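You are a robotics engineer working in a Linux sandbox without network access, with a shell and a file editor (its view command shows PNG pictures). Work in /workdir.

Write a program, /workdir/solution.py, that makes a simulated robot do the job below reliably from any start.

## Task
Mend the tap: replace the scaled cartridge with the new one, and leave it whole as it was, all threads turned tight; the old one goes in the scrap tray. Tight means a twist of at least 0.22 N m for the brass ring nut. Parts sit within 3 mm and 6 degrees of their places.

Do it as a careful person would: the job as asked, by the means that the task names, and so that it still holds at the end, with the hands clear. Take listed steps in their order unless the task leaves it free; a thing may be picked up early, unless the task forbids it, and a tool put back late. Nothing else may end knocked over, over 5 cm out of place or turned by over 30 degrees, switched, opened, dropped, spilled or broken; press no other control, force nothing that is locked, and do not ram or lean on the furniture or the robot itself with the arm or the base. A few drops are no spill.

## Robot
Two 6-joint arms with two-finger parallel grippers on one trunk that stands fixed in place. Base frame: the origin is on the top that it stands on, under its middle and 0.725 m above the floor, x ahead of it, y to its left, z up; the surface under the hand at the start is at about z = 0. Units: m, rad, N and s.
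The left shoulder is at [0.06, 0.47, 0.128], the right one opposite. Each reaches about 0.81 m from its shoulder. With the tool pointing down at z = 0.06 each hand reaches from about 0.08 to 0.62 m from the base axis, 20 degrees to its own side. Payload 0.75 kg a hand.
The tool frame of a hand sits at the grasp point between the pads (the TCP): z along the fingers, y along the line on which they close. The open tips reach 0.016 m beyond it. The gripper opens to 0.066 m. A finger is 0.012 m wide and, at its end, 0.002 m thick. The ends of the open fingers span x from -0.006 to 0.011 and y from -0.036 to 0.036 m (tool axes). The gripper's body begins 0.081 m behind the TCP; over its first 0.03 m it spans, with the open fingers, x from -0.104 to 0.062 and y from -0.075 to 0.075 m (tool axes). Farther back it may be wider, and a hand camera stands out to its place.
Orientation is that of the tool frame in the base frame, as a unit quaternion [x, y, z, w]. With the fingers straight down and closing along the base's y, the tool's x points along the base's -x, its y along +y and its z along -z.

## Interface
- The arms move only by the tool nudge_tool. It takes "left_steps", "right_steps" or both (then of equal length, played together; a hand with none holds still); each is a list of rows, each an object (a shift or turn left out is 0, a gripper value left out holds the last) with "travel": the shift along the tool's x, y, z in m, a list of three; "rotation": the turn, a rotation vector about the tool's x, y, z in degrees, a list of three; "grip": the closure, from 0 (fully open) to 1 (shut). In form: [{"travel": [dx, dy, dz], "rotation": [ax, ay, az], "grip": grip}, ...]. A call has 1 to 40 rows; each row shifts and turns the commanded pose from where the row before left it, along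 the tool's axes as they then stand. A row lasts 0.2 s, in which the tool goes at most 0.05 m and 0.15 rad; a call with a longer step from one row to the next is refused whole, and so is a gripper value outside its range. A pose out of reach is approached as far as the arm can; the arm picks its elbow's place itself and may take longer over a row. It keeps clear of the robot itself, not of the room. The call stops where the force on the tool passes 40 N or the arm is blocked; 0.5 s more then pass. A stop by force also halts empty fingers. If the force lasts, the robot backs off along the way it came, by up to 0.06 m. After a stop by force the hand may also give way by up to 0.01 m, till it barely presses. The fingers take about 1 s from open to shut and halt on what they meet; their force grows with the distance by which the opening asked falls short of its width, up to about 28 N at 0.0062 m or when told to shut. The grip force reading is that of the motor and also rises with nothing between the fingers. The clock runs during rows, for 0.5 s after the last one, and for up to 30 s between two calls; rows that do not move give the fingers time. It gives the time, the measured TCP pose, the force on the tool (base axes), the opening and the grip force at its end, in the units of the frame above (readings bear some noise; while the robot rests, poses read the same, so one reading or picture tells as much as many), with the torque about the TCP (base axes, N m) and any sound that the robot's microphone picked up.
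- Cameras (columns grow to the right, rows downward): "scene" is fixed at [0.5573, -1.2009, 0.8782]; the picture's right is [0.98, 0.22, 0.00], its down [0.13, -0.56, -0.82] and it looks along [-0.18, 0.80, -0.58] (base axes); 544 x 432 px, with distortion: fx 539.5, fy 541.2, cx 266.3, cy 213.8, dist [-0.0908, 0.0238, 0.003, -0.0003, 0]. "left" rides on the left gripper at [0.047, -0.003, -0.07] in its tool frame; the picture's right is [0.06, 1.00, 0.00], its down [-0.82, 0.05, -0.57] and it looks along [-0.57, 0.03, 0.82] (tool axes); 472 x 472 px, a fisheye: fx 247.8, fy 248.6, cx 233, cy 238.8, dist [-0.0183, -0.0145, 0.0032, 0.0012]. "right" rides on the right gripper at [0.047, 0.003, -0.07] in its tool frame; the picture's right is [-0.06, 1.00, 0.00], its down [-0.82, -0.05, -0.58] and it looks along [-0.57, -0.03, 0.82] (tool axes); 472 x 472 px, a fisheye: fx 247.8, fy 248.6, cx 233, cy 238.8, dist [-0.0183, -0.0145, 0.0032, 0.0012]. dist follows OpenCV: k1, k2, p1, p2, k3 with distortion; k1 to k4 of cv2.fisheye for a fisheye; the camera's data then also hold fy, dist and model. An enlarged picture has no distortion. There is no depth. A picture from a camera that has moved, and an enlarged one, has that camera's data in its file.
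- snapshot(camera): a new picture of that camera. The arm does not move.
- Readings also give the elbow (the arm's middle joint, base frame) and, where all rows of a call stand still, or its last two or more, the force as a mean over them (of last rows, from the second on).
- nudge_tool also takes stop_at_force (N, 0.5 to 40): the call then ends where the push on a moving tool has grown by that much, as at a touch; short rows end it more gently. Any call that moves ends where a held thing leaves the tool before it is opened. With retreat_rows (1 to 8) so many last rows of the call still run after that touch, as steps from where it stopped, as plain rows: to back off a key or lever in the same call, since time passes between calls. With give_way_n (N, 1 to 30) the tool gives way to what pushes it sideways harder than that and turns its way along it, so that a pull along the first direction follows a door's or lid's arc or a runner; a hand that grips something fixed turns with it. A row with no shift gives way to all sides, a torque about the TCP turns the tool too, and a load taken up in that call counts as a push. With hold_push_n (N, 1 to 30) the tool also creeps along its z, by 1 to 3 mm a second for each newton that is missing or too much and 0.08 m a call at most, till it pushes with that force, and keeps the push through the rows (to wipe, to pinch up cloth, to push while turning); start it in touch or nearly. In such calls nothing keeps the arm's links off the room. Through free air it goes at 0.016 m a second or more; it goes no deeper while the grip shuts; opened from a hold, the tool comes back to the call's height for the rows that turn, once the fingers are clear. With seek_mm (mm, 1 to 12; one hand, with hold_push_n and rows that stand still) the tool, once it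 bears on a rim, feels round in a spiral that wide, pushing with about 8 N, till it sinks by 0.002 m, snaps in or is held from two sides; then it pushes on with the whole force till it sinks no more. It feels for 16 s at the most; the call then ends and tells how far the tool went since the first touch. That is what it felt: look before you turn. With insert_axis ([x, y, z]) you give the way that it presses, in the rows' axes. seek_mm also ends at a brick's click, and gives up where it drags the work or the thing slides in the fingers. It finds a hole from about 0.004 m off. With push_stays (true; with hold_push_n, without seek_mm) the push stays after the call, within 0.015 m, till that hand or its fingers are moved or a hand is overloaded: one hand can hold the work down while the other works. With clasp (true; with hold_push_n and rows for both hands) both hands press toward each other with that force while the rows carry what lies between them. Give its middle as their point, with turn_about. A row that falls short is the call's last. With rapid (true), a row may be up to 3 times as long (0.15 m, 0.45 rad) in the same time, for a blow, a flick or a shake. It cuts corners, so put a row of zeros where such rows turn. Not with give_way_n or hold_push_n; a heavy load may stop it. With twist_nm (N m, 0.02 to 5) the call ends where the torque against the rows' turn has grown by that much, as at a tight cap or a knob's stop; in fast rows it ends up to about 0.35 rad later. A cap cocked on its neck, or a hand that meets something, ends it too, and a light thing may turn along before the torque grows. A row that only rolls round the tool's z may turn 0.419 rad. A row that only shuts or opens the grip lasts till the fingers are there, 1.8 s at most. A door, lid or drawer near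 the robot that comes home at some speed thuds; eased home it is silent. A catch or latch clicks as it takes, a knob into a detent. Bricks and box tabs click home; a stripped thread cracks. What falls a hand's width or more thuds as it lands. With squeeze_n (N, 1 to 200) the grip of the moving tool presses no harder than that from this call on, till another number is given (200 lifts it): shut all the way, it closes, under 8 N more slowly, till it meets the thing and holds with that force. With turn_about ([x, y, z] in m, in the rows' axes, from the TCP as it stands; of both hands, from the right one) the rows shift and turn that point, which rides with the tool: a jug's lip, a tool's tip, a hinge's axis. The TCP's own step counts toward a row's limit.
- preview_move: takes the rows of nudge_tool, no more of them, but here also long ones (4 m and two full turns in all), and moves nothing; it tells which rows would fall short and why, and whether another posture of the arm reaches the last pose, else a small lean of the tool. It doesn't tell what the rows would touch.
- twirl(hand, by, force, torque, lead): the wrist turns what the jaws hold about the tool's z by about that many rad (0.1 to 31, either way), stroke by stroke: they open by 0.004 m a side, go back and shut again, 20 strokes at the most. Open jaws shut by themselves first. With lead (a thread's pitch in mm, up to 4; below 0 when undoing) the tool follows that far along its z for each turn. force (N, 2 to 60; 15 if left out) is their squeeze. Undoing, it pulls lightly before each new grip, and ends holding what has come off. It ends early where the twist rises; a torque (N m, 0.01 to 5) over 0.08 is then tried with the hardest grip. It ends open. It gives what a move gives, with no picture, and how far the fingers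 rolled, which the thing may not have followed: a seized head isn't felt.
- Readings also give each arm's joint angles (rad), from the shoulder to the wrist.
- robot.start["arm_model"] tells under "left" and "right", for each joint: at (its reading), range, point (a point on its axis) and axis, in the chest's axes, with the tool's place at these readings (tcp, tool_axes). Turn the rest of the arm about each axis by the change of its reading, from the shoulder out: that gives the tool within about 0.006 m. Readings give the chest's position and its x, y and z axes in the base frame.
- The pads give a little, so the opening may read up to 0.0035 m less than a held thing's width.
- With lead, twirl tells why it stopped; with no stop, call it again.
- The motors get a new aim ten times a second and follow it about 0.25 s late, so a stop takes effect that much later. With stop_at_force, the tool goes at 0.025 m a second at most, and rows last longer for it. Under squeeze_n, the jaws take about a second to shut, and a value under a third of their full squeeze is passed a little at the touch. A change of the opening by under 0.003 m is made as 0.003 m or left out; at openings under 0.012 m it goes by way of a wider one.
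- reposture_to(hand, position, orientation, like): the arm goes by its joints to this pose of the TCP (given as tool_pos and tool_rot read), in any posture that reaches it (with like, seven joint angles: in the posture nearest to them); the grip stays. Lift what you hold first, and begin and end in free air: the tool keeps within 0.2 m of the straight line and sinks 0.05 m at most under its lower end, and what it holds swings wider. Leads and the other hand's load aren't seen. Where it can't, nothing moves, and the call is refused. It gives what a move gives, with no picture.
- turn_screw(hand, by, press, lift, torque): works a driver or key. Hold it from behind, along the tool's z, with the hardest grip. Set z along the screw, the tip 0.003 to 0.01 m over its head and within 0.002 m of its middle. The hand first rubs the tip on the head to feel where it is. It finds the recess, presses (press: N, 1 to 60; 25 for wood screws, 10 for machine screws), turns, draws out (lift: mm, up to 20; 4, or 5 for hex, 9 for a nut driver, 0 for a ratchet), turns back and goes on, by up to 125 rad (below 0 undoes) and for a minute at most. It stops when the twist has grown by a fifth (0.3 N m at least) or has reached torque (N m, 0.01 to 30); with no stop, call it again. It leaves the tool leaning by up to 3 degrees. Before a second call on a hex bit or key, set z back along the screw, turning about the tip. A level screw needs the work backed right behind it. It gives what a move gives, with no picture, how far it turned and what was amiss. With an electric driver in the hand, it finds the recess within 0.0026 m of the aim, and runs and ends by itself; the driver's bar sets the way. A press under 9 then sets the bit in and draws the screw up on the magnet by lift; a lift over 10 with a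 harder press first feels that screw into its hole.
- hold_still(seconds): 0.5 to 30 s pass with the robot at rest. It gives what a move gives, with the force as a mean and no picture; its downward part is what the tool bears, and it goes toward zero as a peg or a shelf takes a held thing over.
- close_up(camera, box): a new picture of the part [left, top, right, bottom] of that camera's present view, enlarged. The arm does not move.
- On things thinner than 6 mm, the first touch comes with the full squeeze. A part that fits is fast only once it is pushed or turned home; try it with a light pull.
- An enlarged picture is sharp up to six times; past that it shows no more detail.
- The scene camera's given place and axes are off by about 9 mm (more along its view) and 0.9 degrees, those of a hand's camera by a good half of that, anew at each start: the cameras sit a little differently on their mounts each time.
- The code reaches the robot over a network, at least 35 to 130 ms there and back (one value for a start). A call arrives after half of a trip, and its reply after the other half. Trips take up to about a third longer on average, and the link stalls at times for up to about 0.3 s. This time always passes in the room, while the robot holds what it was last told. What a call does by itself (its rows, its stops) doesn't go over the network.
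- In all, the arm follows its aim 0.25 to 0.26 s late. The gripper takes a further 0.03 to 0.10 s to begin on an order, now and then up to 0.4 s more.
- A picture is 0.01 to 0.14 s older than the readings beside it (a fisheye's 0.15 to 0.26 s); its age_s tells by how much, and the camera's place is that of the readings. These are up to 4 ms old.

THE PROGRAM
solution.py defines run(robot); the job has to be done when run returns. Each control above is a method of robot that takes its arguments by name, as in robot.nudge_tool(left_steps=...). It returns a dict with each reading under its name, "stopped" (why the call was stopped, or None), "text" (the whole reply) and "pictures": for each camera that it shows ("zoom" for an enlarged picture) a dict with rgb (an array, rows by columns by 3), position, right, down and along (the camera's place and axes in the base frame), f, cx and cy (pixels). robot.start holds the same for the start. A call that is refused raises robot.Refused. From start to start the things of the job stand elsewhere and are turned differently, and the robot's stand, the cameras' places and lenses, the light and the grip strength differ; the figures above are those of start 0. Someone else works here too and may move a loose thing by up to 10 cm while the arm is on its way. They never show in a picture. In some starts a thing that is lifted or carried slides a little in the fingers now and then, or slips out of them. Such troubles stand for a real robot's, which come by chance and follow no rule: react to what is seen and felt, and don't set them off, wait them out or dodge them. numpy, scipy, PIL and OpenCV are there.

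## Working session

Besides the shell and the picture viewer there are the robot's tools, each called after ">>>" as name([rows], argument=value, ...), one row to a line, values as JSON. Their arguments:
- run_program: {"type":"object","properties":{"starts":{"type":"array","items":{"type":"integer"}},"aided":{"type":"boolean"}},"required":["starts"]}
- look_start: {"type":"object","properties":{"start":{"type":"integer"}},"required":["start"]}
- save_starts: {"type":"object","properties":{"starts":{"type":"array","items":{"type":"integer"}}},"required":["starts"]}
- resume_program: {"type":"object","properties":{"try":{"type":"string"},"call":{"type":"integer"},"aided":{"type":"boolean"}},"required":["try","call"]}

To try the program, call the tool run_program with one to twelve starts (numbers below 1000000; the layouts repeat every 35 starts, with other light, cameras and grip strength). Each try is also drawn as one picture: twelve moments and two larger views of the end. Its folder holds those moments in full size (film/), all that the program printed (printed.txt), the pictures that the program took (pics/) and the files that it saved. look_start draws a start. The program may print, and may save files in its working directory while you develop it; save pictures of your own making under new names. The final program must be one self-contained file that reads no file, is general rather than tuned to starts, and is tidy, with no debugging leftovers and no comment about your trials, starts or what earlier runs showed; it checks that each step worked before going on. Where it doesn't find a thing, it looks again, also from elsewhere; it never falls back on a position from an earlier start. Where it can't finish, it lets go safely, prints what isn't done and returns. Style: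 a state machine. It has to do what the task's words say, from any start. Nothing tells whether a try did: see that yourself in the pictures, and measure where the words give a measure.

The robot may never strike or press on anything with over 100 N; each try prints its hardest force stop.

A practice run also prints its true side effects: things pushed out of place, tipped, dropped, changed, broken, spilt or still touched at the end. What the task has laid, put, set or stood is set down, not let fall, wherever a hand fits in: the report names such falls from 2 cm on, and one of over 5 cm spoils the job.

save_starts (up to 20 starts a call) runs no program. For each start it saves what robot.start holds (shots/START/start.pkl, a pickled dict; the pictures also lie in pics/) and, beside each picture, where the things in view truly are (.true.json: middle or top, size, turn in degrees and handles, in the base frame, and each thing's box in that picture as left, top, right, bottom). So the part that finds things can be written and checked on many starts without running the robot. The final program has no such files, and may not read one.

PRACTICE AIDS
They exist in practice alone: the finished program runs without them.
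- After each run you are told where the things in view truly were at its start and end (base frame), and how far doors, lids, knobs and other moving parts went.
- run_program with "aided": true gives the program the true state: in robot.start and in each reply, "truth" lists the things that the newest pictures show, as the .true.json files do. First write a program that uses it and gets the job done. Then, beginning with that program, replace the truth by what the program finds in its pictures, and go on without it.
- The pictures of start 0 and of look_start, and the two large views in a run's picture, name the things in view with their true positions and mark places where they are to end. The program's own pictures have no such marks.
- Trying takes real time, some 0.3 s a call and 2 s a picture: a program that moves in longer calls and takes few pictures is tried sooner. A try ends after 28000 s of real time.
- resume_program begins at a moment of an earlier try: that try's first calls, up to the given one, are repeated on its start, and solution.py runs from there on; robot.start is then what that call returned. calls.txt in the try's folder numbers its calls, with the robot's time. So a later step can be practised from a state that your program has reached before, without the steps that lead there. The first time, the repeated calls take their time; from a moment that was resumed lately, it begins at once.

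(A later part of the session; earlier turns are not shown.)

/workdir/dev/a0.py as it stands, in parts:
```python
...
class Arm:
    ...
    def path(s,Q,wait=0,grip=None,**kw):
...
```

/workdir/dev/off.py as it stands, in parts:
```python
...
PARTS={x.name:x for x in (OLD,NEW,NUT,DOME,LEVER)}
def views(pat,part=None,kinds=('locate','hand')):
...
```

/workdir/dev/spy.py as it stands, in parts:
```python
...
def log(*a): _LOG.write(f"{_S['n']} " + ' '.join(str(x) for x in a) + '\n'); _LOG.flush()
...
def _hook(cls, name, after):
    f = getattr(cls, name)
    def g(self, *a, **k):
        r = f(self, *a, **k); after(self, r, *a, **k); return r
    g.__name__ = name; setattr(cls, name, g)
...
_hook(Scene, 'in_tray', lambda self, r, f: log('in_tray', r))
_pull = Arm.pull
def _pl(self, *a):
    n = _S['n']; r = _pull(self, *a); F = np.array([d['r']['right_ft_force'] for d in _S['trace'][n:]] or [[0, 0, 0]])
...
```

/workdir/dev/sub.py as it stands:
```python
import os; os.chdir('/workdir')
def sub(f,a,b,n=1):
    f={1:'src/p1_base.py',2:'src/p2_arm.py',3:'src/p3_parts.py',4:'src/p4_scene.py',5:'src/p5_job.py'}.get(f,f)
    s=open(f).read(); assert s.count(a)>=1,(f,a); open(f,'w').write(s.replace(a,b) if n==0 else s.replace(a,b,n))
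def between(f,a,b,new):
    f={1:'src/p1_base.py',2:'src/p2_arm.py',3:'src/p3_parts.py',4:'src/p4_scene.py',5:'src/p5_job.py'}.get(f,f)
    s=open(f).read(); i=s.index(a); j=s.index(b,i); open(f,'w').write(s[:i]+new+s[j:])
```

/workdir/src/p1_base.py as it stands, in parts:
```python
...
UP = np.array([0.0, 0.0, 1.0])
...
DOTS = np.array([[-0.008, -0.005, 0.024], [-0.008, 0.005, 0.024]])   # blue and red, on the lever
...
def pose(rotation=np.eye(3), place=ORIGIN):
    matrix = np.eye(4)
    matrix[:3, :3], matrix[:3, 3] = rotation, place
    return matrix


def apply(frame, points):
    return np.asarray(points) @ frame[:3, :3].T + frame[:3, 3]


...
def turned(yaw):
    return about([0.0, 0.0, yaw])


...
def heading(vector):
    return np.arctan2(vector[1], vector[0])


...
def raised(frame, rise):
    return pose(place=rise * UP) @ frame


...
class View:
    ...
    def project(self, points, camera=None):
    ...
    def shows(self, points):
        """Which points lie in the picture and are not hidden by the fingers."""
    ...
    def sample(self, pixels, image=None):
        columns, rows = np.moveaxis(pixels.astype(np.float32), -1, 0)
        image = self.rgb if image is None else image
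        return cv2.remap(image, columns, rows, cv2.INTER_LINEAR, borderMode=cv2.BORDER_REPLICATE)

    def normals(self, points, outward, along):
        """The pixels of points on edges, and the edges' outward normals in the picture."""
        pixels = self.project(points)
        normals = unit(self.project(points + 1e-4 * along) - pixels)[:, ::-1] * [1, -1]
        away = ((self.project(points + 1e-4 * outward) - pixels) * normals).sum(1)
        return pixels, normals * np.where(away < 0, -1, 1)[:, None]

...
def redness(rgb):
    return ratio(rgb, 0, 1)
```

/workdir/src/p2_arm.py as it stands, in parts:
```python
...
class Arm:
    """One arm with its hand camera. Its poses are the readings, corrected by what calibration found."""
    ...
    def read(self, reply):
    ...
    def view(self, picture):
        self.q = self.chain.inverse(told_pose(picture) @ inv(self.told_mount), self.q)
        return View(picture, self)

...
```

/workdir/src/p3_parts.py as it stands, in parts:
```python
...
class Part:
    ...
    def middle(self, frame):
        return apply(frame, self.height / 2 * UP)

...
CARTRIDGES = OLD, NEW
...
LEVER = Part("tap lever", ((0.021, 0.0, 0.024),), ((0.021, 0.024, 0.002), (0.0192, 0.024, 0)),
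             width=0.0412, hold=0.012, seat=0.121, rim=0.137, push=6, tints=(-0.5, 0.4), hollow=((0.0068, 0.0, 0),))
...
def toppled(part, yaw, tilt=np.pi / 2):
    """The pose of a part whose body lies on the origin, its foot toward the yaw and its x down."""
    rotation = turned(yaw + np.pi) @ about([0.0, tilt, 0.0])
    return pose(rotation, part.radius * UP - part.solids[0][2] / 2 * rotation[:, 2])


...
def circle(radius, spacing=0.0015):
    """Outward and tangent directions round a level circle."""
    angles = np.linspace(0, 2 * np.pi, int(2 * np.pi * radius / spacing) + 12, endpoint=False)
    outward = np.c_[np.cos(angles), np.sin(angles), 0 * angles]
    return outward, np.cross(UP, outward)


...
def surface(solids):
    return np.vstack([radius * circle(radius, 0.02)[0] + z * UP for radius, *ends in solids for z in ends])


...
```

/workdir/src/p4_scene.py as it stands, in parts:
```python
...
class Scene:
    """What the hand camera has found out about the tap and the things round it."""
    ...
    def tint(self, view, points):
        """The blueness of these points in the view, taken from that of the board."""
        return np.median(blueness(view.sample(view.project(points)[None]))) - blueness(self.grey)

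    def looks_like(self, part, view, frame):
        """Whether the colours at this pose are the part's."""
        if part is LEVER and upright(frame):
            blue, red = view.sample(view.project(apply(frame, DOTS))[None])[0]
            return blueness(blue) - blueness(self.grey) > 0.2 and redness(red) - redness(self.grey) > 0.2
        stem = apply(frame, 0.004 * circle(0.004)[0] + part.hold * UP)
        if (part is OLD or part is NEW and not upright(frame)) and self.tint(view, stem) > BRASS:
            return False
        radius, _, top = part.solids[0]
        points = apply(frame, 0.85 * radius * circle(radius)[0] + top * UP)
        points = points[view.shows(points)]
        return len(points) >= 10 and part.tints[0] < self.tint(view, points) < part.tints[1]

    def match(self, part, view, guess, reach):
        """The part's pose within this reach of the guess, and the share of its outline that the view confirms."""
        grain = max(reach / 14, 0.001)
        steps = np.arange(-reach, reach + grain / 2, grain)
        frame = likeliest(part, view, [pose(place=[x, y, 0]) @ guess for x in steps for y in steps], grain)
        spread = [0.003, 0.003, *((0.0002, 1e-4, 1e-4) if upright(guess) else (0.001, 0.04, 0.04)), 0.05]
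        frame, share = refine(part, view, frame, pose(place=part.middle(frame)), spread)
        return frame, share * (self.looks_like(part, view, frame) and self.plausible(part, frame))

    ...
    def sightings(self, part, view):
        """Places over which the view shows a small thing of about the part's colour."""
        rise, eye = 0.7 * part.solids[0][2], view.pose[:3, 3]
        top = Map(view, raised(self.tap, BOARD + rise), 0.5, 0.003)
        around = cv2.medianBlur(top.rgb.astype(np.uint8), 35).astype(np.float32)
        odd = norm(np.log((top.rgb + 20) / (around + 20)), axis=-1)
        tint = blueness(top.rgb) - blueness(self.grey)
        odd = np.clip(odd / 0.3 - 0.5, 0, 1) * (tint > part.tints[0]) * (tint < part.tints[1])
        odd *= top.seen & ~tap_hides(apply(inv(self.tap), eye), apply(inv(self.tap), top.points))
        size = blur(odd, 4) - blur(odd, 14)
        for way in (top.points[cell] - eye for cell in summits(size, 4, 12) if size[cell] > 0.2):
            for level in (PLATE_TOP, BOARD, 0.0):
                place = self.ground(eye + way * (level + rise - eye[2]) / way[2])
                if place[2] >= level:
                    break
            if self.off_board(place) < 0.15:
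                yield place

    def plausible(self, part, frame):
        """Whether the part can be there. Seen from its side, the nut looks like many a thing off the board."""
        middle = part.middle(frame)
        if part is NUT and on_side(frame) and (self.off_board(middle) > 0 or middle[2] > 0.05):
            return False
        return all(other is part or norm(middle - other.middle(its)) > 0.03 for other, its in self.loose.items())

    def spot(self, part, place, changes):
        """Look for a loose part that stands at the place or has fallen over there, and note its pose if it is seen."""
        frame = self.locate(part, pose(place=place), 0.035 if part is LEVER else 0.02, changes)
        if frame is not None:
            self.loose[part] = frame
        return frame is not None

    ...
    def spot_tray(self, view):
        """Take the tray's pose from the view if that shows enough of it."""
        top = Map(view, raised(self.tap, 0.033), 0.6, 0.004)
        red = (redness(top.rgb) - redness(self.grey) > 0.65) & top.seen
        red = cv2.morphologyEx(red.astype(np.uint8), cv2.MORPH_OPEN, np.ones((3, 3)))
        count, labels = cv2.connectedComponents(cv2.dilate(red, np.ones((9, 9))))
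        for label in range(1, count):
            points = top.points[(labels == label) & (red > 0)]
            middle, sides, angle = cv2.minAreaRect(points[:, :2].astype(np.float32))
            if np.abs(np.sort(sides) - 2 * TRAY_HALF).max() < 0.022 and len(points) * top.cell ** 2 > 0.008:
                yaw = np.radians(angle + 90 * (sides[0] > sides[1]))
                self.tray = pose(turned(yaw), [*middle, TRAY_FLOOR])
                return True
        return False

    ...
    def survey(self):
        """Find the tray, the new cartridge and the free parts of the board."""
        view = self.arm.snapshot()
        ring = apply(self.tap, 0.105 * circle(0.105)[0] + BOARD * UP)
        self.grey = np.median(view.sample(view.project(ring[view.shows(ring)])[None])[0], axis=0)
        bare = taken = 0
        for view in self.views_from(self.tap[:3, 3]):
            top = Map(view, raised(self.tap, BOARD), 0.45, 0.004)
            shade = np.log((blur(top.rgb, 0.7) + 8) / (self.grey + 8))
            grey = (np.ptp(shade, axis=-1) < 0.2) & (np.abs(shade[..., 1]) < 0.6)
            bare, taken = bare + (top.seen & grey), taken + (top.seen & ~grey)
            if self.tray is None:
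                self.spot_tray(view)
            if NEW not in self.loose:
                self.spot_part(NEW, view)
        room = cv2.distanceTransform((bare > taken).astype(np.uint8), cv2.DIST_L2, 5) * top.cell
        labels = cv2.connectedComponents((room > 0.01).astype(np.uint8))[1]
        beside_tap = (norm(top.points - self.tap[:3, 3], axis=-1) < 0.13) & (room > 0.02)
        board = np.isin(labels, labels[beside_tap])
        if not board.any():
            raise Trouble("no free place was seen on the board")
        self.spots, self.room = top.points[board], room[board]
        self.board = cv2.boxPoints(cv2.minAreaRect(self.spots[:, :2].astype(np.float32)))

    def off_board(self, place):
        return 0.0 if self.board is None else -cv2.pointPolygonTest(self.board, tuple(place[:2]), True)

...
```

```bash
cd /workdir && tools/lc 034 0 360 450; echo; tools/lc 034 0 1044 1125; echo; tools/lc 034 0 1203 1270;  echo; tools/lc 034 34 893 965
```

```text
363 touch tip [73.2 -124.8 14.5] fz 7.71 
(4x) 376 locate LEVER None 0.2 TRUE at [41.1 -136.8 24.] tilt 0 
377 locate LEVER [67.7 -127.8 11.9] yaw 20.2 0.71 err [1.2 -0.3 -0.1] tilt 0/0 
379 locate LEVER [68. -127.8 11.8] yaw 20.3 0.8 err [1.5 -0.3 -0.2] tilt 0/0 
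383 locate LEVER [68.8 -126.8 11.8] yaw 19.2 0.73 err [-37.3 -44.4 -1.2] tilt 0/3 
398 TROUBLE the fingers did not get the LEVER gap 0.0 
(6x) 419 locate LEVER None 0.13 TRUE at [98.6 -76.5 24.] tilt 0 
420 locate LEVER [127.2 -74. 11.9] yaw 5.2 0.82 err [1.7 0. -0.1] tilt 0/0 
422 locate LEVER [126.6 -73.8 11.8] yaw 5.5 0.79 err [1.1 0.1 -0.2] tilt 0/0 
422 TROUBLE the LEVER was not where it had been gap 0.066 
432 locate LEVER [127.1 -74.4 11.3] yaw 4.7 0.83 err [1.4 0. -0.7] tilt 0/0 
448 hand LEVER [-0.1 0.2 17.8] d [0.1 0.2 -0.6] [-0. 1.1 -0.1] 0.92 0.0413 err [0.4 0.3 0.7] tilt 3/2 
448 === HELD LEVER 

1044 === FLIPPED NUT 2 
1044 TROUBLE injected gap 0.066 
(4x) 1057 locate NUT None 0.3 TRUE at [-134.4 119.8 19.] tilt 180 
1060 locate NUT [-254.1 219.1 40.3] 0.67 err [-116.7 93.9 21.3] tilt 90/180 
1062 locate NUT [-258.8 208.2 40.4] 0.51 err [-118.4 84.9 21.3] tilt 91/180 
(1x) 1066 locate NUT None 0.24 TRUE at [-134.4 119.8 19.] tilt 180 
1070 locate NUT [-262. 209.7 40.1] 0.71 err [-121.8 86.2 20.9] tilt 92/180 
1072 locate NUT [-263.8 203.6 39.9] 0.51 err [-123.4 80.4 20.7] tilt 92/180 
1087 touch tip [-260.2 201.1 44.8] fz 9.21 
1087 TROUBLE the fingers met something over the NUT gap 0.0657 
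(3x) 1105 locate NUT None 0.45 TRUE at [-134.1 120.1 19.] tilt 180 
1106 locate NUT [-135.1 119.2 26.9] 0.61 err [-0.4 -1. 0.9] tilt 175/180 
1108 locate NUT [-134.7 118.4 25.8] 0.77 err [-0.2 -1.3 -0.1] tilt 175/180 
1108 TROUBLE the NUT was not where it had been gap 0.066 
1118 locate NUT [-134.6 117.9 25.2] 0.75 err [-0.1 -1.4 -0.8] tilt 175/180 

1203 swing -0.67 fz 5.6 13.7 side 6 gap 0.0471 true tilt 85 
1221 touch tip [-126.7 119.2 17.1] fz 8.46 
(4x) 1235 locate NUT None 0.27 TRUE at [-119.2 124.9 19.] tilt 0 
1238 locate NUT [-260.5 225.5 40.1] 0.74 err [-135.6 107.3 21.5] tilt 87/0 
(4x) 1246 locate NUT None 0.29 TRUE at [-119.2 124.9 19.] tilt 0 
1247 locate NUT [-119.4 124.1 11.9] 0.85 err [-0.3 -0.7 -0.1] tilt 0/0 
1249 locate NUT [-119.1 124.2 11.7] 0.76 err [0. -0.6 -0.3] tilt 0/0 
1253 locate NUT [-119. 123.9 11.4] 0.82 err [0.2 -0.9 -0.6] tilt 0/0 
1270 hand NUT [2.2 -0.1 18.8] d [-0.1 -0.1 0.] [0.1 -1.2 0.] 0.7 0.0482 err [-0.5 -1.9 -0.9] tilt 1/1 
1270 === HELD NUT 

893 hand NUT [1.6 0. 16.7] d [-0.1 0. -0.1] [0.1 -0.6 0.] 0.71 0.0473 err [0.6 0.6 -0.5] tilt 1/2 
893 === HELD NUT 
893 TROUBLE there is no room to turn a part over gap 0.0473 
907 pull NUT True fz -6.9 side 1 
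911 tap False [52 0 62 38] [0.4 -1.5] -0.4 err [-0.4 -0.6] 
912 tap False [9 4 52 42] [0.4 -1.5] -0.4 err [-0.4 -0.6] 
913 tap False [3 0 77 38] [0.4 -1.5] -0.4 err [-0.4 -0.6] 
914 tap False [1 2 51 53] [0.4 -1.5] -0.4 err [-0.4 -0.6] 
915 tap False [3 0 64 45] [0.4 -1.5] -0.4 err [-0.4 -0.6] 
921 hand NUT [1.5 -0.1 17.] d [-0.1 -0.1 0.3] [0.1 -0.4 0.] 0.74 0.0473 err [1.3 0.5 -0.7] tilt 1/1 
937 touch tip [148.3 -30.3 11.6] fz 8.45 
943 locate NUT [148.3 -30. 11.8] 0.87 err [1.1 1. -0.2] tilt 0/0 
946 locate NUT [148.1 -29.8 11.7] 0.85 err [1.1 1.3 -0.3] tilt 0/0 
963 hand NUT [2.9 0. 20.] d [-0.5 0. 0.8] [0. 0.3 0.] 0.71 0.0473 err [1.4 1.4 -1.6] tilt 2/2 
963 === HELD NUT 
963 TROUBLE there is no room to turn a part over gap 0.0473 
```

```bash
cd /workdir && python - <<'E'
import sys; sys.path.insert(0,'dev')
from sub import *
between(4,"    def plausible(","    def spot(",'''    def plausible(self, part, place):
        """Whether the part is to be sought at this place: not where another one is, nor beyond the board."""
        if self.off_board(place) > max(self.off_board(0.97 * place), 0.01) or self.off_board(place) > 0.15:
            return False
        return all(other is part or norm(place - other.middle(its)) > 0.03 for other, its in self.loose.items())

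''')
sub(4,"            if self.off_board(place) < 0.15:\n","            if self.plausible(part, place + part.height / 2 * UP):\n")
sub(4,"self.plausible(part, frame))","self.plausible(part, part.middle(frame)))")
sub(4,'''    def looks_like(self, part, view, frame):''','''    def tray_red(self, rgb):
        return redness(rgb) - redness(self.grey) > 0.65

    def looks_like(self, part, view, frame):''')
sub(4,"red = (redness(top.rgb) - redness(self.grey) > 0.65) & top.seen","red = self.tray_red(top.rgb) & top.seen")
sub(4,'''        odd = np.clip(odd / 0.3 - 0.5, 0, 1) * (tint > part.tints[0]) * (tint < part.tints[1])
''','''        odd = np.clip(odd / 0.3 - 0.5, 0, 1) * (tint > part.tints[0]) * (tint < part.tints[1]) * ~self.tray_red(top.rgb)
''')
sub(4,'''        return len(points) >= 10 and part.tints[0] < self.tint(view, points) < part.tints[1]
''','''        if len(points) < 10 or self.tray_red(view.colours(points)).mean() > 0.5:
            return False
        return part.tints[0] < self.tint(view, points) < part.tints[1]
''')
sub(1,'''    def normals(self, points''','''    def colours(self, points):
        return self.sample(self.project(points)[None])[0]

    def normals(self, points''')
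sub(4,"view.sample(view.project(points)[None])","view.colours(points)")
sub(4,"view.sample(view.project(apply(frame, DOTS))[None])[0]","view.colours(apply(frame, DOTS))")
sub(4,"view.sample(view.project(ring[view.shows(ring)])[None])[0]","view.colours(ring[view.shows(ring)])")
E
cat > dev/t8.py <<'E'
exec(open('/workdir/dev/off.py').read())
# share of 'tray red' on the top ring of correctly located parts
import collections; R=collections.defaultdict(list)
for d in views('0[23][0-9]*',kinds=('locate',)):
    if d['F'] is None or d.get('true') is None or d.get('grey') is None: continue
    part=PARTS[d['part']]; ok=norm(apply(d['F'],[-.027*(part is LEVER),0,part.height/2])-d['true'][0])<.008
    r,_,top=part.solids[0]; P=apply(d['F'],.85*r*circle(r)[0]+top*UP); P=P[d['v'].shows(P)]
    if len(P): R[part.name,bool(ok)].append((redness(d['v'].colours(P))-redness(d['grey'])>.65).mean())
for k,v in sorted(R.items()): print(k,len(v),np.sort(v)[-12:])
E
python dev/t8.py; awk 'length>120{print FILENAME": "FNR}' src/*.py
```

```text
('brass ring nut', False) 5 [0.68 0.69 1.   1.   1.  ]
('brass ring nut', True) 218 [0. 0. 0. 0. 0. 0. 0. 0. 0. 0. 0. 0.]
('chrome dome', False) 1 [0.]
('chrome dome', True) 223 [0. 0. 0. 0. 0. 0. 0. 0. 0. 0. 0. 0.]
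('new cartridge', False) 4 [0. 0. 0. 0.]
('new cartridge', True) 262 [0. 0. 0. 0. 0. 0. 0. 0. 0. 0. 0. 0.]
('scaled cartridge', False) 4 [0. 0. 0. 0.]
('scaled cartridge', True) 66 [0.01 0.02 0.04 0.06 0.06 0.11 0.14 0.14 0.14 0.15 0.15 0.15]
('tap lever', False) 61 [0. 0. 0. 0. 0. 0. 0. 0. 0. 0. 0. 0.]
('tap lever', True) 253 [0. 0. 0. 0. 0. 0. 0. 0. 0. 0. 0. 0.]
```

```bash
cd /workdir && tools/mk && grep -n "tray_red\|plausible\|colours(" src/*.py && rm -rf src_035 && cp -r src src_035 && ls runs | tail -3
```

```text
src/p1_base.py:239:    def colours(self, points):
src/p4_scene.py:222:        return np.median(blueness(view.colours(points))) - blueness(self.grey)
src/p4_scene.py:224:    def tray_red(self, rgb):
src/p4_scene.py:230:            blue, red = view.colours(apply(frame, DOTS))
src/p4_scene.py:238:        if len(points) < 10 or self.tray_red(view.colours(points)).mean() > 0.5:
src/p4_scene.py:249:        return frame, share * (self.looks_like(part, view, frame) and self.plausible(part, part.middle(frame)))
src/p4_scene.py:313:        odd = np.clip(odd / 0.3 - 0.5, 0, 1) * (tint > part.tints[0]) * (tint < part.tints[1]) * ~self.tray_red(top.rgb)
src/p4_scene.py:321:            if self.plausible(part, place + part.height / 2 * UP):
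src/p4_scene.py:324:    def plausible(self, part, place):
src/p4_scene.py:377:        red = self.tray_red(top.rgb) & top.seen
src/p4_scene.py:403:        self.grey = np.median(view.colours(ring[view.shows(ring)]), axis=0)
034_start12
034_start34
034_start9
```

```bash
cd /workdir && python - <<'E'
import sys; sys.path.insert(0,'dev')
from sub import *
between(4,"    def plausible(","    def spot(",'''    def vacant(self, place, but):
        """Whether no part but this one is known to be at the place."""
        return all(part is but or norm(place - part.middle(frame)) > 0.03 for part, frame in self.loose.items())

''')
sub(4,"            if self.plausible(part, place + part.height / 2 * UP):\n","""            on_far_side = self.off_board(0.97 * place) < self.off_board(place)
            if self.off_board(place) < (0.015 if on_far_side else 0.15):
""")
sub(4,"self.plausible(part, part.middle(frame)))","self.vacant(part.middle(frame), part))")
sub(4,'''"""Places over which the view shows a small thing of about the part's colour."""''','''"""Places, on the board or before it, over which the view shows a small thing of about the part's colour."""''')
s=open('dev/spy.py').read()
s=s.replace("_pull = Arm.pull\n","""def _sv(self, r):
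    t = _S['truth'].get('plumbing board'); e = ''
    if t and 'W' in _S: e = [round(1000 * self.off_board(apply(_S['W'] @ pose(turned(np.radians(t['yaw'])), t['centre']), [x * .32, y * .13, 0]))) for x in (-1, 1) for y in (-1, 1)]
    log('board', norm(self.board[:2] - self.board[1:3], axis=1) * 1000, 'corners off', e)
_hook(Scene, 'survey', _sv)
_pull = Arm.pull
""")
open('dev/spy.py','w').write(s)
E
tools/mk; rm -rf src_035 && cp -r src src_035
```

```text
(no output)
```

>>> run_program(starts=[40,41,42,43,44,45,46,47,48,49,50,51], aided=true)

```text
start 40: the program ran to its end; ended at 1176 s after 803 calls; force stops 0; side effects: none; picture: runs/035_start40/film.png
truly, at the start (base frame, m): mixer tap body middle [0.286, -0.053, 0.06], turned -124.0 degrees; new cartridge middle [0.351, 0.123, 0.044], turned 178.0 degrees; chrome dome middle [0.312, -0.071, 0.109], turned -124.0 degrees; tap lever middle [0.29, -0.056, 0.133], turned -124.0 degrees; scrap tray top [0.233, 0.157, 0.016], turned -109.0 degrees; scrap tray middle [0.233, 0.157, 0.025], turned -109.0 degrees; plumbing board middle [0.308, -0.004, 0.006], turned -89.0 degrees; tap leaflet middle [0.6, 0.04, 0.133], turned -89.0 degrees
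truly, at the end (base frame, m): mixer tap body middle [0.285, -0.054, 0.06], turned -124.0 degrees; new cartridge middle [0.312, -0.072, 0.105], turned 168.0 degrees; chrome dome middle [0.311, -0.072, 0.109], turned -125.0 degrees; tap lever middle [0.289, -0.057, 0.133], turned -124.0 degrees; scaled cartridge middle [0.237, 0.145, 0.048], turned -112.0 degrees; scrap tray top [0.233, 0.157, 0.016], turned -109.0 degrees; plumbing board middle [0.308, -0.005, 0.006], turned -89.0 degrees; scrap tray middle [0.233, 0.157, 0.025], turned -109.0 degrees; tap leaflet middle [0.6, 0.04, 0.133], turned -89.0 degrees
The tap is mended, and the scaled cartridge is in the scrap tray.

start 41: the program ran to its end; ended at 1065 s after 721 calls; force stops 0; side effects: none; picture: runs/035_start41/film.png
truly, at the start (base frame, m): mixer tap body middle [0.301, -0.2, 0.06], turned -86.0 degrees; new cartridge middle [0.353, -0.03, 0.044], turned 20.0 degrees; chrome dome middle [0.332, -0.197, 0.109], turned -86.0 degrees; tap lever middle [0.305, -0.199, 0.133], turned -86.0 degrees; scrap tray top [0.229, 0.07, 0.016], turned -86.0 degrees; plumbing board middle [0.297, -0.176, 0.006], turned -86.0 degrees; tap leaflet middle [0.587, -0.159, 0.133], turned -91.0 degrees
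truly, at the end (base frame, m): mixer tap body middle [0.301, -0.2, 0.06], turned -86.0 degrees; new cartridge middle [0.332, -0.198, 0.105], turned 8.0 degrees; chrome dome middle [0.332, -0.198, 0.109], turned -90.0 degrees; tap lever middle [0.305, -0.2, 0.133], turned -86.0 degrees; scaled cartridge middle [0.229, 0.064, 0.048], turned -55.0 degrees; scrap tray top [0.229, 0.07, 0.016], turned -86.0 degrees; plumbing board middle [0.297, -0.176, 0.006], turned -86.0 degrees; tap leaflet middle [0.587, -0.159, 0.133], turned -91.0 degrees; scrap tray middle [0.229, 0.07, 0.025], turned -86.0 degrees
The tap is mended, and the scaled cartridge is in the scrap tray.

start 42: the program ran to its end; ended at 1132 s after 719 calls; force stops 0; side effects: none; picture: runs/035_start42/film.png
truly, at the start (base frame, m): mixer tap body middle [0.349, -0.387, 0.06], turned -17.0 degrees; new cartridge middle [0.247, -0.1, 0.044], turned 133.0 degrees; chrome dome middle [0.358, -0.356, 0.109], turned -17.0 degrees; tap lever middle [0.35, -0.382, 0.133], turned -17.0 degrees; scrap tray top [0.122, -0.164, 0.016], turned -39.0 degrees; utility room door lever middle [0.416, 0.479, 0.296], turned to -0.0 degrees (shut 0.0, open 40.0); plumbing board middle [0.347, -0.284, 0.006], turned -39.0 degrees; utility room door middle [0.613, 0.69, 0.274], turned to 88.0 degrees (shut 0.0, open 100.0); scrap tray middle [0.122, -0.164, 0.025], turned -39.0 degrees
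truly, at the end (base frame, m): mixer tap body middle [0.348, -0.387, 0.06], turned -17.0 degrees; chrome dome middle [0.358, -0.357, 0.109], turned -22.0 degrees; tap lever middle [0.35, -0.382, 0.133], turned -17.0 degrees; scaled cartridge middle [0.123, -0.167, 0.048], turned 46.0 degrees; scrap tray top [0.122, -0.164, 0.016], turned -39.0 degrees; utility room door lever middle [0.416, 0.479, 0.296], turned to -0.0 degrees (shut 0.0, open 40.0); plumbing board middle [0.346, -0.284, 0.006], turned -39.0 degrees; utility room door middle [0.613, 0.69, 0.274], turned to 88.0 degrees (shut 0.0, open 100.0); scrap tray middle [0.122, -0.164, 0.025], turned -39.0 degrees
truly, parts that move: utility room door lever turns from 0 (shut) to 40 (open) degrees: -0 at the start, -0 to -0 on the way, -0 at the end; utility room door turns from 0 (shut) to 100 (open) degrees: 88 at the start, 88 to 88 on the way, 88 at the end
The tap is mended, and the scaled cartridge is in the scrap tray.

start 43: the program ran to its end; ended at 1143 s after 757 calls; force stops 0; side effects: none; picture: runs/035_start43/film.png
truly, at the start (base frame, m): mixer tap body middle [0.323, -0.103, 0.06], turned -108.0 degrees; new cartridge middle [0.346, 0.07, 0.044], turned -173.0 degrees; chrome dome middle [0.353, -0.112, 0.109], turned -108.0 degrees; tap lever middle [0.327, -0.104, 0.133], turned -108.0 degrees; scrap tray top [0.215, 0.108, 0.016], turned -91.0 degrees; scrap tray middle [0.215, 0.108, 0.025], turned -91.0 degrees; plumbing board middle [0.309, -0.079, 0.006], turned -88.0 degrees; tap leaflet middle [0.587, -0.065, 0.133], turned -90.0 degrees
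truly, at the end (base frame, m): mixer tap body middle [0.322, -0.103, 0.06], turned -108.0 degrees; new cartridge middle [0.352, -0.113, 0.105], turned 175.0 degrees; chrome dome middle [0.353, -0.113, 0.109], turned -111.0 degrees; tap lever middle [0.327, -0.105, 0.133], turned -108.0 degrees; scaled cartridge middle [0.217, 0.105, 0.048], turned -83.0 degrees; scrap tray top [0.215, 0.107, 0.016], turned -91.0 degrees; plumbing board middle [0.309, -0.079, 0.006], turned -88.0 degrees; tap leaflet middle [0.587, -0.065, 0.133], turned -90.0 degrees; scrap tray middle [0.215, 0.107, 0.025], turned -91.0 degrees
The tap is mended, and the scaled cartridge is in the scrap tray.

start 44: the program ran to its end; ended at 1085 s after 731 calls; force stops 0; side effects: none; picture: runs/035_start44/film.png
truly, at the start (base frame, m): mixer tap body middle [0.253, -0.25, 0.06], turned -103.0 degrees; new cartridge middle [0.297, -0.114, 0.044], turned -52.0 degrees; chrome dome middle [0.284, -0.257, 0.109], turned -103.0 degrees; tap lever middle [0.258, -0.251, 0.133], turned -103.0 degrees; scrap tray top [0.261, 0.066, 0.016], turned -88.0 degrees; plumbing board middle [0.32, -0.182, 0.006], turned -88.0 degrees; tap leaflet middle [0.595, -0.15, 0.133], turned -90.0 degrees
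truly, at the end (base frame, m): mixer tap body middle [0.253, -0.251, 0.06], turned -103.0 degrees; new cartridge middle [0.283, -0.258, 0.105], turned -65.0 degrees; chrome dome middle [0.283, -0.258, 0.109], turned -101.0 degrees; tap lever middle [0.257, -0.252, 0.133], turned -102.0 degrees; scaled cartridge middle [0.26, 0.062, 0.048], turned -77.0 degrees; scrap tray top [0.261, 0.066, 0.016], turned -88.0 degrees; plumbing board middle [0.32, -0.182, 0.006], turned -88.0 degrees; tap leaflet middle [0.595, -0.15, 0.133], turned -90.0 degrees; scrap tray middle [0.261, 0.066, 0.025], turned -88.0 degrees
The tap is mended, and the scaled cartridge is in the scrap tray.

start 45: the program ran to its end; ended at 1161 s after 782 calls; force stops 0; side effects: none; picture: runs/035_start45/film.png
truly, at the start (base frame, m): mixer tap body middle [0.287, -0.265, 0.06], turned -64.0 degrees; new cartridge middle [0.378, -0.065, 0.044], turned -159.0 degrees; chrome dome middle [0.316, -0.252, 0.109], turned -64.0 degrees; tap lever middle [0.291, -0.263, 0.133], turned -64.0 degrees; scrap tray top [0.236, 0.077, 0.016], turned -87.0 degrees; plumbing board middle [0.3, -0.17, 0.006], turned -87.0 degrees
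truly, at the end (base frame, m): mixer tap body middle [0.287, -0.266, 0.06], turned -64.0 degrees; new cartridge middle [0.315, -0.252, 0.105], turned -171.0 degrees; chrome dome middle [0.315, -0.252, 0.109], turned -63.0 degrees; tap lever middle [0.291, -0.264, 0.133], turned -63.0 degrees; scaled cartridge middle [0.238, 0.075, 0.048], turned -31.0 degrees; scrap tray top [0.236, 0.077, 0.016], turned -87.0 degrees; plumbing board middle [0.3, -0.17, 0.006], turned -87.0 degrees; tap leaflet middle [0.597, -0.119, 0.133], turned -89.0 degrees; scrap tray middle [0.236, 0.077, 0.025], turned -87.0 degrees
The tap is mended, and the scaled cartridge is in the scrap tray.

start 46: the program ran to its end; ended at 827 s after 516 calls; force stops 0; side effects: mixtap worn was dropped, not set down; picture: runs/035_start46/film.png
truly, at the start (base frame, m): mixer tap body middle [0.233, -0.312, 0.06], turned -40.0 degrees; new cartridge middle [0.259, -0.093, 0.044], turned 173.0 degrees; chrome dome middle [0.254, -0.287, 0.109], turned -40.0 degrees; tap lever middle [0.236, -0.308, 0.133], turned -40.0 degrees; scrap tray top [0.1, -0.123, 0.016], turned -46.0 degrees; utility room door lever middle [0.416, 0.479, 0.296], turned to -0.0 degrees (shut 0.0, open 40.0); plumbing board middle [0.31, -0.267, 0.006], turned -46.0 degrees; utility room door middle [0.613, 0.69, 0.274], turned to 88.0 degrees (shut 0.0, open 100.0); scrap tray middle [0.1, -0.123, 0.025], turned -46.0 degrees; tap leaflet middle [0.506, -0.039, 0.133], turned -51.0 degrees
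truly, at the end (base frame, m): mixer tap body middle [0.233, -0.312, 0.06], turned -40.0 degrees; new cartridge middle [0.259, -0.093, 0.044], turned 173.0 degrees; chrome dome middle [0.401, -0.346, 0.024], turned -61.0 degrees; tap lever middle [0.307, -0.427, 0.024], turned -81.0 degrees; scaled cartridge middle [0.122, -0.194, 0.038], turned -106.0 degrees; scrap tray top [0.092, -0.135, 0.016], turned -49.0 degrees; utility room door lever middle [0.416, 0.479, 0.296], turned to -0.0 degrees (shut 0.0, open 40.0); scrap tray middle [0.092, -0.135, 0.025], turned -49.0 degrees; plumbing board middle [0.31, -0.267, 0.006], turned -46.0 degrees; utility room door middle [0.613, 0.69, 0.274], turned to 88.0 degrees (shut 0.0, open 100.0); tap leaflet middle [0.506, -0.039, 0.133], turned -51.0 degrees
truly, parts that move: utility room door lever turns from 0 (shut) to 40 (open) degrees: -0 at the start, -0 to -0 on the way, -0 at the end; utility room door turns from 0 (shut) to 100 (open) degrees: 88 at the start, 88 to 88 on the way, 88 at the end
Not done: the step 'scrap old cartridge' and all after it, because the fingers met something over the scaled cartridge.

start 47: the program ran to its end; ended at 1183 s after 792 calls; force stops 0; side effects: none; picture: runs/035_start47/film.png
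truly, at the start (base frame, m): mixer tap body middle [0.329, -0.095, 0.06], turned -71.0 degrees; new cartridge middle [0.379, 0.077, 0.044], turned -97.0 degrees; chrome dome middle [0.359, -0.084, 0.109], turned -71.0 degrees; tap lever middle [0.333, -0.093, 0.133], turned -71.0 degrees; scrap tray top [0.235, 0.097, 0.016], turned -114.0 degrees; scrap tray middle [0.235, 0.097, 0.025], turned -114.0 degrees; plumbing board middle [0.307, -0.076, 0.006], turned -88.0 degrees; tap leaflet middle [0.591, -0.031, 0.133], turned -93.0 degrees
truly, at the end (base frame, m): mixer tap body middle [0.328, -0.096, 0.06], turned -71.0 degrees; new cartridge middle [0.358, -0.085, 0.105], turned -95.0 degrees; chrome dome middle [0.358, -0.085, 0.109], turned -79.0 degrees; tap lever middle [0.332, -0.094, 0.133], turned -70.0 degrees; scaled cartridge middle [0.235, 0.095, 0.048], turned -50.0 degrees; scrap tray top [0.234, 0.096, 0.016], turned -114.0 degrees; plumbing board middle [0.307, -0.077, 0.006], turned -88.0 degrees; tap leaflet middle [0.591, -0.031, 0.133], turned -93.0 degrees; scrap tray middle [0.234, 0.096, 0.025], turned -114.0 degrees
The tap is mended, and the scaled cartridge is in the scrap tray.

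start 48: the program ran to its end; ended at 1206 s after 779 calls; force stops 0; side effects: none; picture: runs/035_start48/film.png
truly, at the start (base frame, m): mixer tap body middle [0.356, -0.282, 0.06], turned -97.0 degrees; new cartridge middle [0.283, -0.133, 0.044], turned -124.0 degrees; chrome dome middle [0.387, -0.285, 0.109], turned -97.0 degrees; tap lever middle [0.36, -0.282, 0.133], turned -97.0 degrees; scrap tray top [0.135, -0.115, 0.016], turned -50.0 degrees; utility room door lever middle [0.416, 0.479, 0.296], turned to -0.0 degrees (shut 0.0, open 40.0); plumbing board middle [0.333, -0.276, 0.006], turned -50.0 degrees; utility room door middle [0.613, 0.69, 0.274], turned to 88.0 degrees (shut 0.0, open 100.0); scrap tray middle [0.135, -0.115, 0.025], turned -50.0 degrees
truly, at the end (base frame, m): mixer tap body middle [0.356, -0.282, 0.06], turned -97.0 degrees; new cartridge middle [0.387, -0.286, 0.105], turned -156.0 degrees; chrome dome middle [0.387, -0.286, 0.109], turned -99.0 degrees; tap lever middle [0.36, -0.283, 0.133], turned -96.0 degrees; scaled cartridge middle [0.135, -0.117, 0.048], turned -47.0 degrees; scrap tray top [0.135, -0.115, 0.016], turned -50.0 degrees; utility room door lever middle [0.416, 0.479, 0.296], turned to -0.0 degrees (shut 0.0, open 40.0); plumbing board middle [0.332, -0.276, 0.006], turned -50.0 degrees; utility room door middle [0.613, 0.69, 0.274], turned to 88.0 degrees (shut 0.0, open 100.0); tap leaflet middle [0.503, -0.017, 0.133], turned -47.0 degrees; scrap tray middle [0.135, -0.115, 0.025], turned -50.0 degrees
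truly, parts that move: utility room door lever turns from 0 (shut) to 40 (open) degrees: -0 at the start, -0 to -0 on the way, -0 at the end; utility room door turns from 0 (shut) to 100 (open) degrees: 88 at the start, 88 to 88 on the way, 88 at the end
The tap is mended, and the scaled cartridge is in the scrap tray.

start 49: the program ran to its end; ended at 1096 s after 747 calls; force stops 0; side effects: none; picture: runs/035_start49/film.png
truly, at the start (base frame, m): mixer tap body middle [0.307, -0.158, 0.06], turned -68.0 degrees; new cartridge middle [0.335, -0.015, 0.044], turned -108.0 degrees; chrome dome middle [0.336, -0.146, 0.109], turned -68.0 degrees; tap lever middle [0.311, -0.157, 0.133], turned -68.0 degrees; scrap tray top [0.264, 0.107, 0.016], turned -89.0 degrees; scrap tray middle [0.264, 0.107, 0.025], turned -89.0 degrees; plumbing board middle [0.318, -0.142, 0.006], turned -89.0 degrees; tap leaflet middle [0.596, -0.172, 0.133], turned -91.0 degrees
truly, at the end (base frame, m): mixer tap body middle [0.307, -0.159, 0.06], turned -68.0 degrees; new cartridge middle [0.336, -0.147, 0.105], turned -117.0 degrees; chrome dome middle [0.336, -0.147, 0.109], turned -68.0 degrees; tap lever middle [0.311, -0.157, 0.133], turned -68.0 degrees; scrap tray top [0.263, 0.107, 0.016], turned -89.0 degrees; plumbing board middle [0.318, -0.142, 0.006], turned -89.0 degrees; tap leaflet middle [0.596, -0.172, 0.133], turned -91.0 degrees; scrap tray middle [0.263, 0.107, 0.025], turned -89.0 degrees
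The tap is mended, and the scaled cartridge is in the scrap tray.

start 50: the program ran to its end; ended at 1137 s after 732 calls; force stops 0; side effects: none; picture: runs/035_start50/film.png
truly, at the start (base frame, m): mixer tap body middle [0.332, -0.266, 0.06], turned -62.0 degrees; new cartridge middle [0.219, -0.143, 0.044], turned 22.0 degrees; chrome dome middle [0.36, -0.251, 0.109], turned -62.0 degrees; tap lever middle [0.336, -0.264, 0.133], turned -62.0 degrees; scrap tray top [0.107, -0.12, 0.016], turned -47.0 degrees; utility room door lever middle [0.416, 0.479, 0.296], turned to -0.0 degrees (shut 0.0, open 40.0); utility room door middle [0.613, 0.69, 0.274], turned to 88.0 degrees (shut 0.0, open 100.0); plumbing board middle [0.315, -0.267, 0.006], turned -47.0 degrees
truly, at the end (base frame, m): mixer tap body middle [0.332, -0.266, 0.06], turned -62.0 degrees; new cartridge middle [0.359, -0.251, 0.105], turned -6.0 degrees; chrome dome middle [0.359, -0.251, 0.109], turned -68.0 degrees; tap lever middle [0.336, -0.264, 0.133], turned -62.0 degrees; scaled cartridge middle [0.108, -0.121, 0.048], turned -18.0 degrees; scrap tray top [0.107, -0.12, 0.016], turned -47.0 degrees; utility room door lever middle [0.416, 0.479, 0.296], turned to -0.0 degrees (shut 0.0, open 40.0); plumbing board middle [0.315, -0.267, 0.006], turned -47.0 degrees; utility room door middle [0.613, 0.69, 0.274], turned to 88.0 degrees (shut 0.0, open 100.0); scrap tray middle [0.107, -0.12, 0.025], turned -47.0 degrees; tap leaflet middle [0.454, 0.024, 0.133], turned -48.0 degrees
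truly, parts that move: utility room door lever turns from 0 (shut) to 40 (open) degrees: -0 at the start, -0 to -0 on the way, -0 at the end; utility room door turns from 0 (shut) to 100 (open) degrees: 88 at the start, 88 to 88 on the way, 88 at the end
The tap is mended, and the scaled cartridge is in the scrap tray.

start 51: the program ran to its end; ended at 1120 s after 734 calls; force stops 0; side effects: none; picture: runs/035_start51/film.png
truly, at the start (base frame, m): mixer tap body middle [0.323, -0.27, 0.06], turned -66.0 degrees; new cartridge middle [0.249, -0.086, 0.044], turned -167.0 degrees; chrome dome middle [0.352, -0.257, 0.109], turned -66.0 degrees; tap lever middle [0.327, -0.268, 0.133], turned -66.0 degrees; scrap tray top [0.112, -0.119, 0.016], turned -45.0 degrees; utility room door lever middle [0.416, 0.479, 0.296], turned to -0.0 degrees (shut 0.0, open 40.0); plumbing board middle [0.324, -0.259, 0.006], turned -45.0 degrees; utility room door middle [0.613, 0.69, 0.274], turned to 88.0 degrees (shut 0.0, open 100.0)
truly, at the end (base frame, m): mixer tap body middle [0.322, -0.27, 0.06], turned -66.0 degrees; new cartridge middle [0.351, -0.258, 0.105], turned 165.0 degrees; chrome dome middle [0.351, -0.258, 0.109], turned -68.0 degrees; tap lever middle [0.327, -0.269, 0.133], turned -66.0 degrees; scaled cartridge middle [0.113, -0.117, 0.048], turned -20.0 degrees; scrap tray top [0.111, -0.119, 0.016], turned -45.0 degrees; utility room door lever middle [0.416, 0.479, 0.296], turned to -0.0 degrees (shut 0.0, open 40.0); plumbing board middle [0.324, -0.26, 0.006], turned -45.0 degrees; utility room door middle [0.613, 0.69, 0.274], turned to 88.0 degrees (shut 0.0, open 100.0); scrap tray middle [0.111, -0.119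, 0.025], turned -45.0 degrees; tap leaflet middle [0.532, -0.044, 0.133], turned -43.0 degrees
truly, parts that move: utility room door lever turns from 0 (shut) to 40 (open) degrees: -0 at the start, -0 to -0 on the way, -0 at the end; utility room door turns from 0 (shut) to 100 (open) degrees: 88 at the start, 88 to 88 on the way, 88 at the end
The tap is mended, and the scaled cartridge is in the scrap tray.
```

```bash
cd /workdir; tools/sm 035 3; grep -h " board " runs/035*/log.txt | cut -d' ' -f3- | paste - - ; tools/lc 035 46 255 400
```

```text
== 40 True grip 33.6 -51:57; 
361 TROUBLE the new cartridge was not where it had been gap 0.0655
== 41 True grip 29.9 -51:58; 
== 42 True grip 32.9 -53:56; 
440 SEEK -> [0.3 -0 101.3]
== 43 True grip 31.8 -52:56; 
71 TROUBLE stopped in row 5 (right hand): the held thing left the tool; the commanded pose is now th
638 SEEK -> [0.5 -0 98.6]
== 44 True grip 32.7 -43:52; 
692 SEEK -> [-0.7 0.6 121.7]
== 45 True grip 32.7 -43:45; 
403 TROUBLE the brass ring nut was not where it had been gap 0.0656
595 TROUBLE stopped in row 7 (right hand): the held thing left the tool; the commanded pose is now t
== 46 
298 TROUBLE stopped in row 7 (right hand): the held thing left the tool; the commanded pose is now t
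389 TROUBLE the fingers met something over the scaled cartridge gap 0.0416
417 TROUBLE the fingers met something over the scaled cartridge gap 0.0225
== 47 True grip 32.8 -56:59; 
428 TROUBLE stopped in row 8 (right hand): the held thing left the tool; the commanded pose is now t
== 48 True grip 28.9 -39:48; 
386 SEEK -> [5.1 3.4 92.5]
419 TROUBLE the brass ring nut was not where it had been gap 0.0656
== 49 True grip 29.7 -53:51; 
== 50 True grip 32.4 -48:45; 
449 SEEK -> [-0.1 0.4 102.6]
== 51 True grip 32.6 -51:58; 
450 SEEK -> [-0.3 -0.1 100.8]
[278.5 653.9] corners off [-8, -7, -6, -7]	[652. 280.] corners off [-5, -5, -7, -7]
[654.  280.4] corners off [-7, -5, -7, -6]	[652.9 278.4] corners off [-7, -6, -6, -7]
[651.9 278.1] corners off [-4, -3, -8, -7]	[652.9 278.9] corners off [-6, -5, -7, -8]
[655.6 281.9] corners off [-6, -7, -7, -6]	[654.4 278.6] corners off [-6, -7, -6, -8]
[652.8 277.8] corners off [-5, -6, -4, -6]	[651.5 277.9] corners off [-7, -5, -5, -7]
[651.5 277.1] corners off [-4, -6, -6, -6]	[649.9 277.5] corners off [-3, -6, -4, -4]
257 locate NUT [141.7 -87.7 12.2] 0.89 err [1.1 0. 0.2] tilt 0/0 
260 tray [26.7 223.4] [-0.1 0.1] 
260 in_tray False 
295 pull OLD True fz -22.9 side 4 
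297 hand OLD [3.6 0.3 64.9] d [0.3 0.3 1.2] [-0. 0.2 0.] 0.86 0.0108 err [-0.3 0.3 -0.8] tilt 2/1 
298 STOP stopped in row 7: the held thing left the tool 
298 HEARD thud fz -0.6 
298 TROUBLE stopped in row 7: the held thing left the tool gap 0.0 
(12x) 330 locate OLD None 0.31 TRUE at [5. 166.9 38.] tilt 72 
335 locate OLD [9.2 141.2 30.3] 0.66 err [-5.2 2. -7.5] tilt 90/72 
337 locate OLD [8.1 134.5 29.2] 0.53 err [2.6 1.7 -7.8] tilt 88/72 
339 tray [27. 232.1] [0.2 -0.2] 
339 in_tray False 
(13x) 374 locate OLD None 0.29 TRUE at [5. 166.9 38.] tilt 72 
375 locate OLD [-13.7 154.6 29.2] 0.61 err [7.7 7.5 -8.9] tilt 90/72 
377 locate OLD [8.4 134.4 29.] 0.49 err [2.5 1.5 -7.8] tilt 88/72 
389 touch tip [6.6 190.5 43.1] fz 15.71 
389 TROUBLE the fingers met something over the OLD gap 0.0416 
399 tray [22.4 228.3] [1. -0.4] 
399 in_tray False 
```

```bash
cd /workdir && tools/lc 035 46 400 520 | grep -v tray; tools/vw 035 46:330,335,337,377
```

```text
403 locate OLD [6.7 137.1 27.6] 0.37 err [0.9 5.2 -7.7] tilt 85/71 
417 touch tip [5.3 193.7 36.2] fz 8.05 
417 TROUBLE the fingers met something over the OLD gap 0.0225 
(5x) 440 locate OLD None 0.33 TRUE at [-12.5 161.3 38.] tilt 70 
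443 locate OLD [7.2 148.8 30.1] 0.37 err [-8.6 0.7 -8.2] tilt 91/70 
(1x) 445 locate OLD None 0.44 TRUE at [-12.5 161.3 38.] tilt 70 
447 locate OLD [-33.7 162.3 28.9] 0.44 err [1.4 11.6 -8.9] tilt 90/70 
447 TROUBLE the OLD was not where it had been gap 0.066 
(12x) 485 locate OLD None 0.3 TRUE at [-12.3 161.3 38.] tilt 70 
486 locate OLD [-31.6 158.8 30.4] 0.61 err [5.3 10.9 -7.7] tilt 90/70 
488 locate OLD [-9.6 128.2 27.4] 0.5 err [3.4 1.6 -9.5] tilt 88/70 
488 TROUBLE the OLD was not where it had been gap 0.066 
500 locate OLD [-11.6 127.1 24.1] 0.5 err [2.3 -1.6 -10.8] tilt 84/70 
509 touch tip [-12.7 182.3 43.1] fz 8.57 
509 TROUBLE the fingers met something over the OLD gap 0.023 
516 end cpu 78 drag [2.5 3.2 3.5] 
```

View /workdir/pics/a.png

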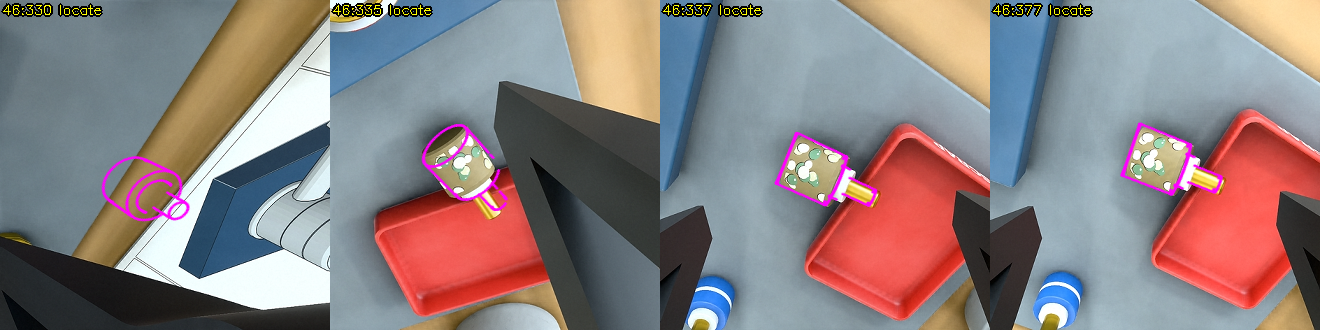

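```bash
cd /workdir && cat > dev/t9.py <<'E'
exec(open('/workdir/dev/off.py').read()); exec(open('/workdir/src/p4_scene.py').read())
import collections,time,sys
def rested(part,yaw,tilt):
    f=toppled(part,yaw,tilt); return raised(f,-apply(f,surface(part.solids))[:,2].min())
cnt=collections.Counter(); rows=[]
for d in views('0[23][5-8]*',kinds=('locate',)):
    part=PARTS[d['part']]
    if part not in CARTRIDGES or d.get('true') is None or d['true'][2]<20 or d['F'] is None: continue
    c,yaw,tl,_=d['true']
    if c[2]>.07 or norm(part.middle(d['F'])-c)>.03: continue
    dist=norm(d['v'].pose[:3,3]-c); key=(d['id'].split(':')[0],part.name,abs(tl-90)>4)
    if dist>.3: continue
    cnt[key]+=1
    if cnt[key]>(8 if key[2] else 1): continue
    sc=Scene(None); sc.grey=d['grey']; m=part.middle(d['F']); z=0 if c[2]<.022 else .012
    y0=heading(-d['F'][:,2]); res=[]
    for t in np.radians([54,63,72,81,90,99,108,117]):
        ms=[sc.match(part,d['v'],pose(place=[*apply(d['F'],.0175*UP)[:2],z])@rested(part,y0+dy,t),.02) for dy in (-.2,0,.2)]
        res.append(max(ms,key=lambda p:p[1]))
    F,sh=max(res,key=lambda p:p[1])
    print(d['id'],part.name[:3],'d%.2f'%dist,'true',tl,'got %.0f'%np.degrees(np.arccos(F[2,2])),np.round((part.middle(F)-c)*1000).astype(int),[int(100*r[1]) for r in res])
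E
python dev/t9.py | sed 's/, / /g'
```

```text
026/0:127 new d0.30 true 90 got 90 [0 0 0] [25 0 0 50 65 59 38 0]
027/9:483 new d0.29 true 90 got 88 [ 0  1 -1] [0 0 0 38 70 65 0 28]
028/3:470 new d0.30 true 90 got 92 [  2 -17   0] [0 0 0 0 35 26 25 0]
028/30:408 sca d0.13 true 90 got 89 [-2 -2 -1] [0 0 0 54 80 74 46 33]
028/30:577 new d0.28 true 73 got 61 [1 1 2] [33 59 0 0 0 35 35 38]
028/30:585 new d0.28 true 73 got 64 [1 1 3] [32 62 55 0 40 36 34 40]
028/30:599 new d0.28 true 73 got 63 [1 1 2] [38 61 52 0 45 35 30 40]
028/30:613 new d0.28 true 73 got 63 [1 1 2] [36 65 56 0 44 34 36 35]
028/30:627 new d0.28 true 73 got 64 [0 1 2] [37 66 52 0 47 35 37 43]
028/30:641 new d0.28 true 73 got 63 [0 1 4] [34 59 52 0 40 36 35 37]
035/46:337 sca d0.27 true 72 got 66 [ 0 -1  2] [44 64 46 61 48 47 59 51]
035/46:377 sca d0.27 true 72 got 107 [ 0  5 -9] [55 52 52 60 54 49 62 56]
035/46:403 sca d0.16 true 71 got 71 [-1  1 -2] [41 42 65 53 38 39 30 31]
035/46:447 sca d0.27 true 70 got 72 [-4 12  0] [40 39 48 39 41 37 37 0]
035/46:488 sca d0.27 true 70 got 73 [ 0  2 -4] [61 47 74 56 43 49 65 52]
035/46:500 sca d0.16 true 70 got 67 [0 1 1] [47 69 65 48 37 31 33 32]
```

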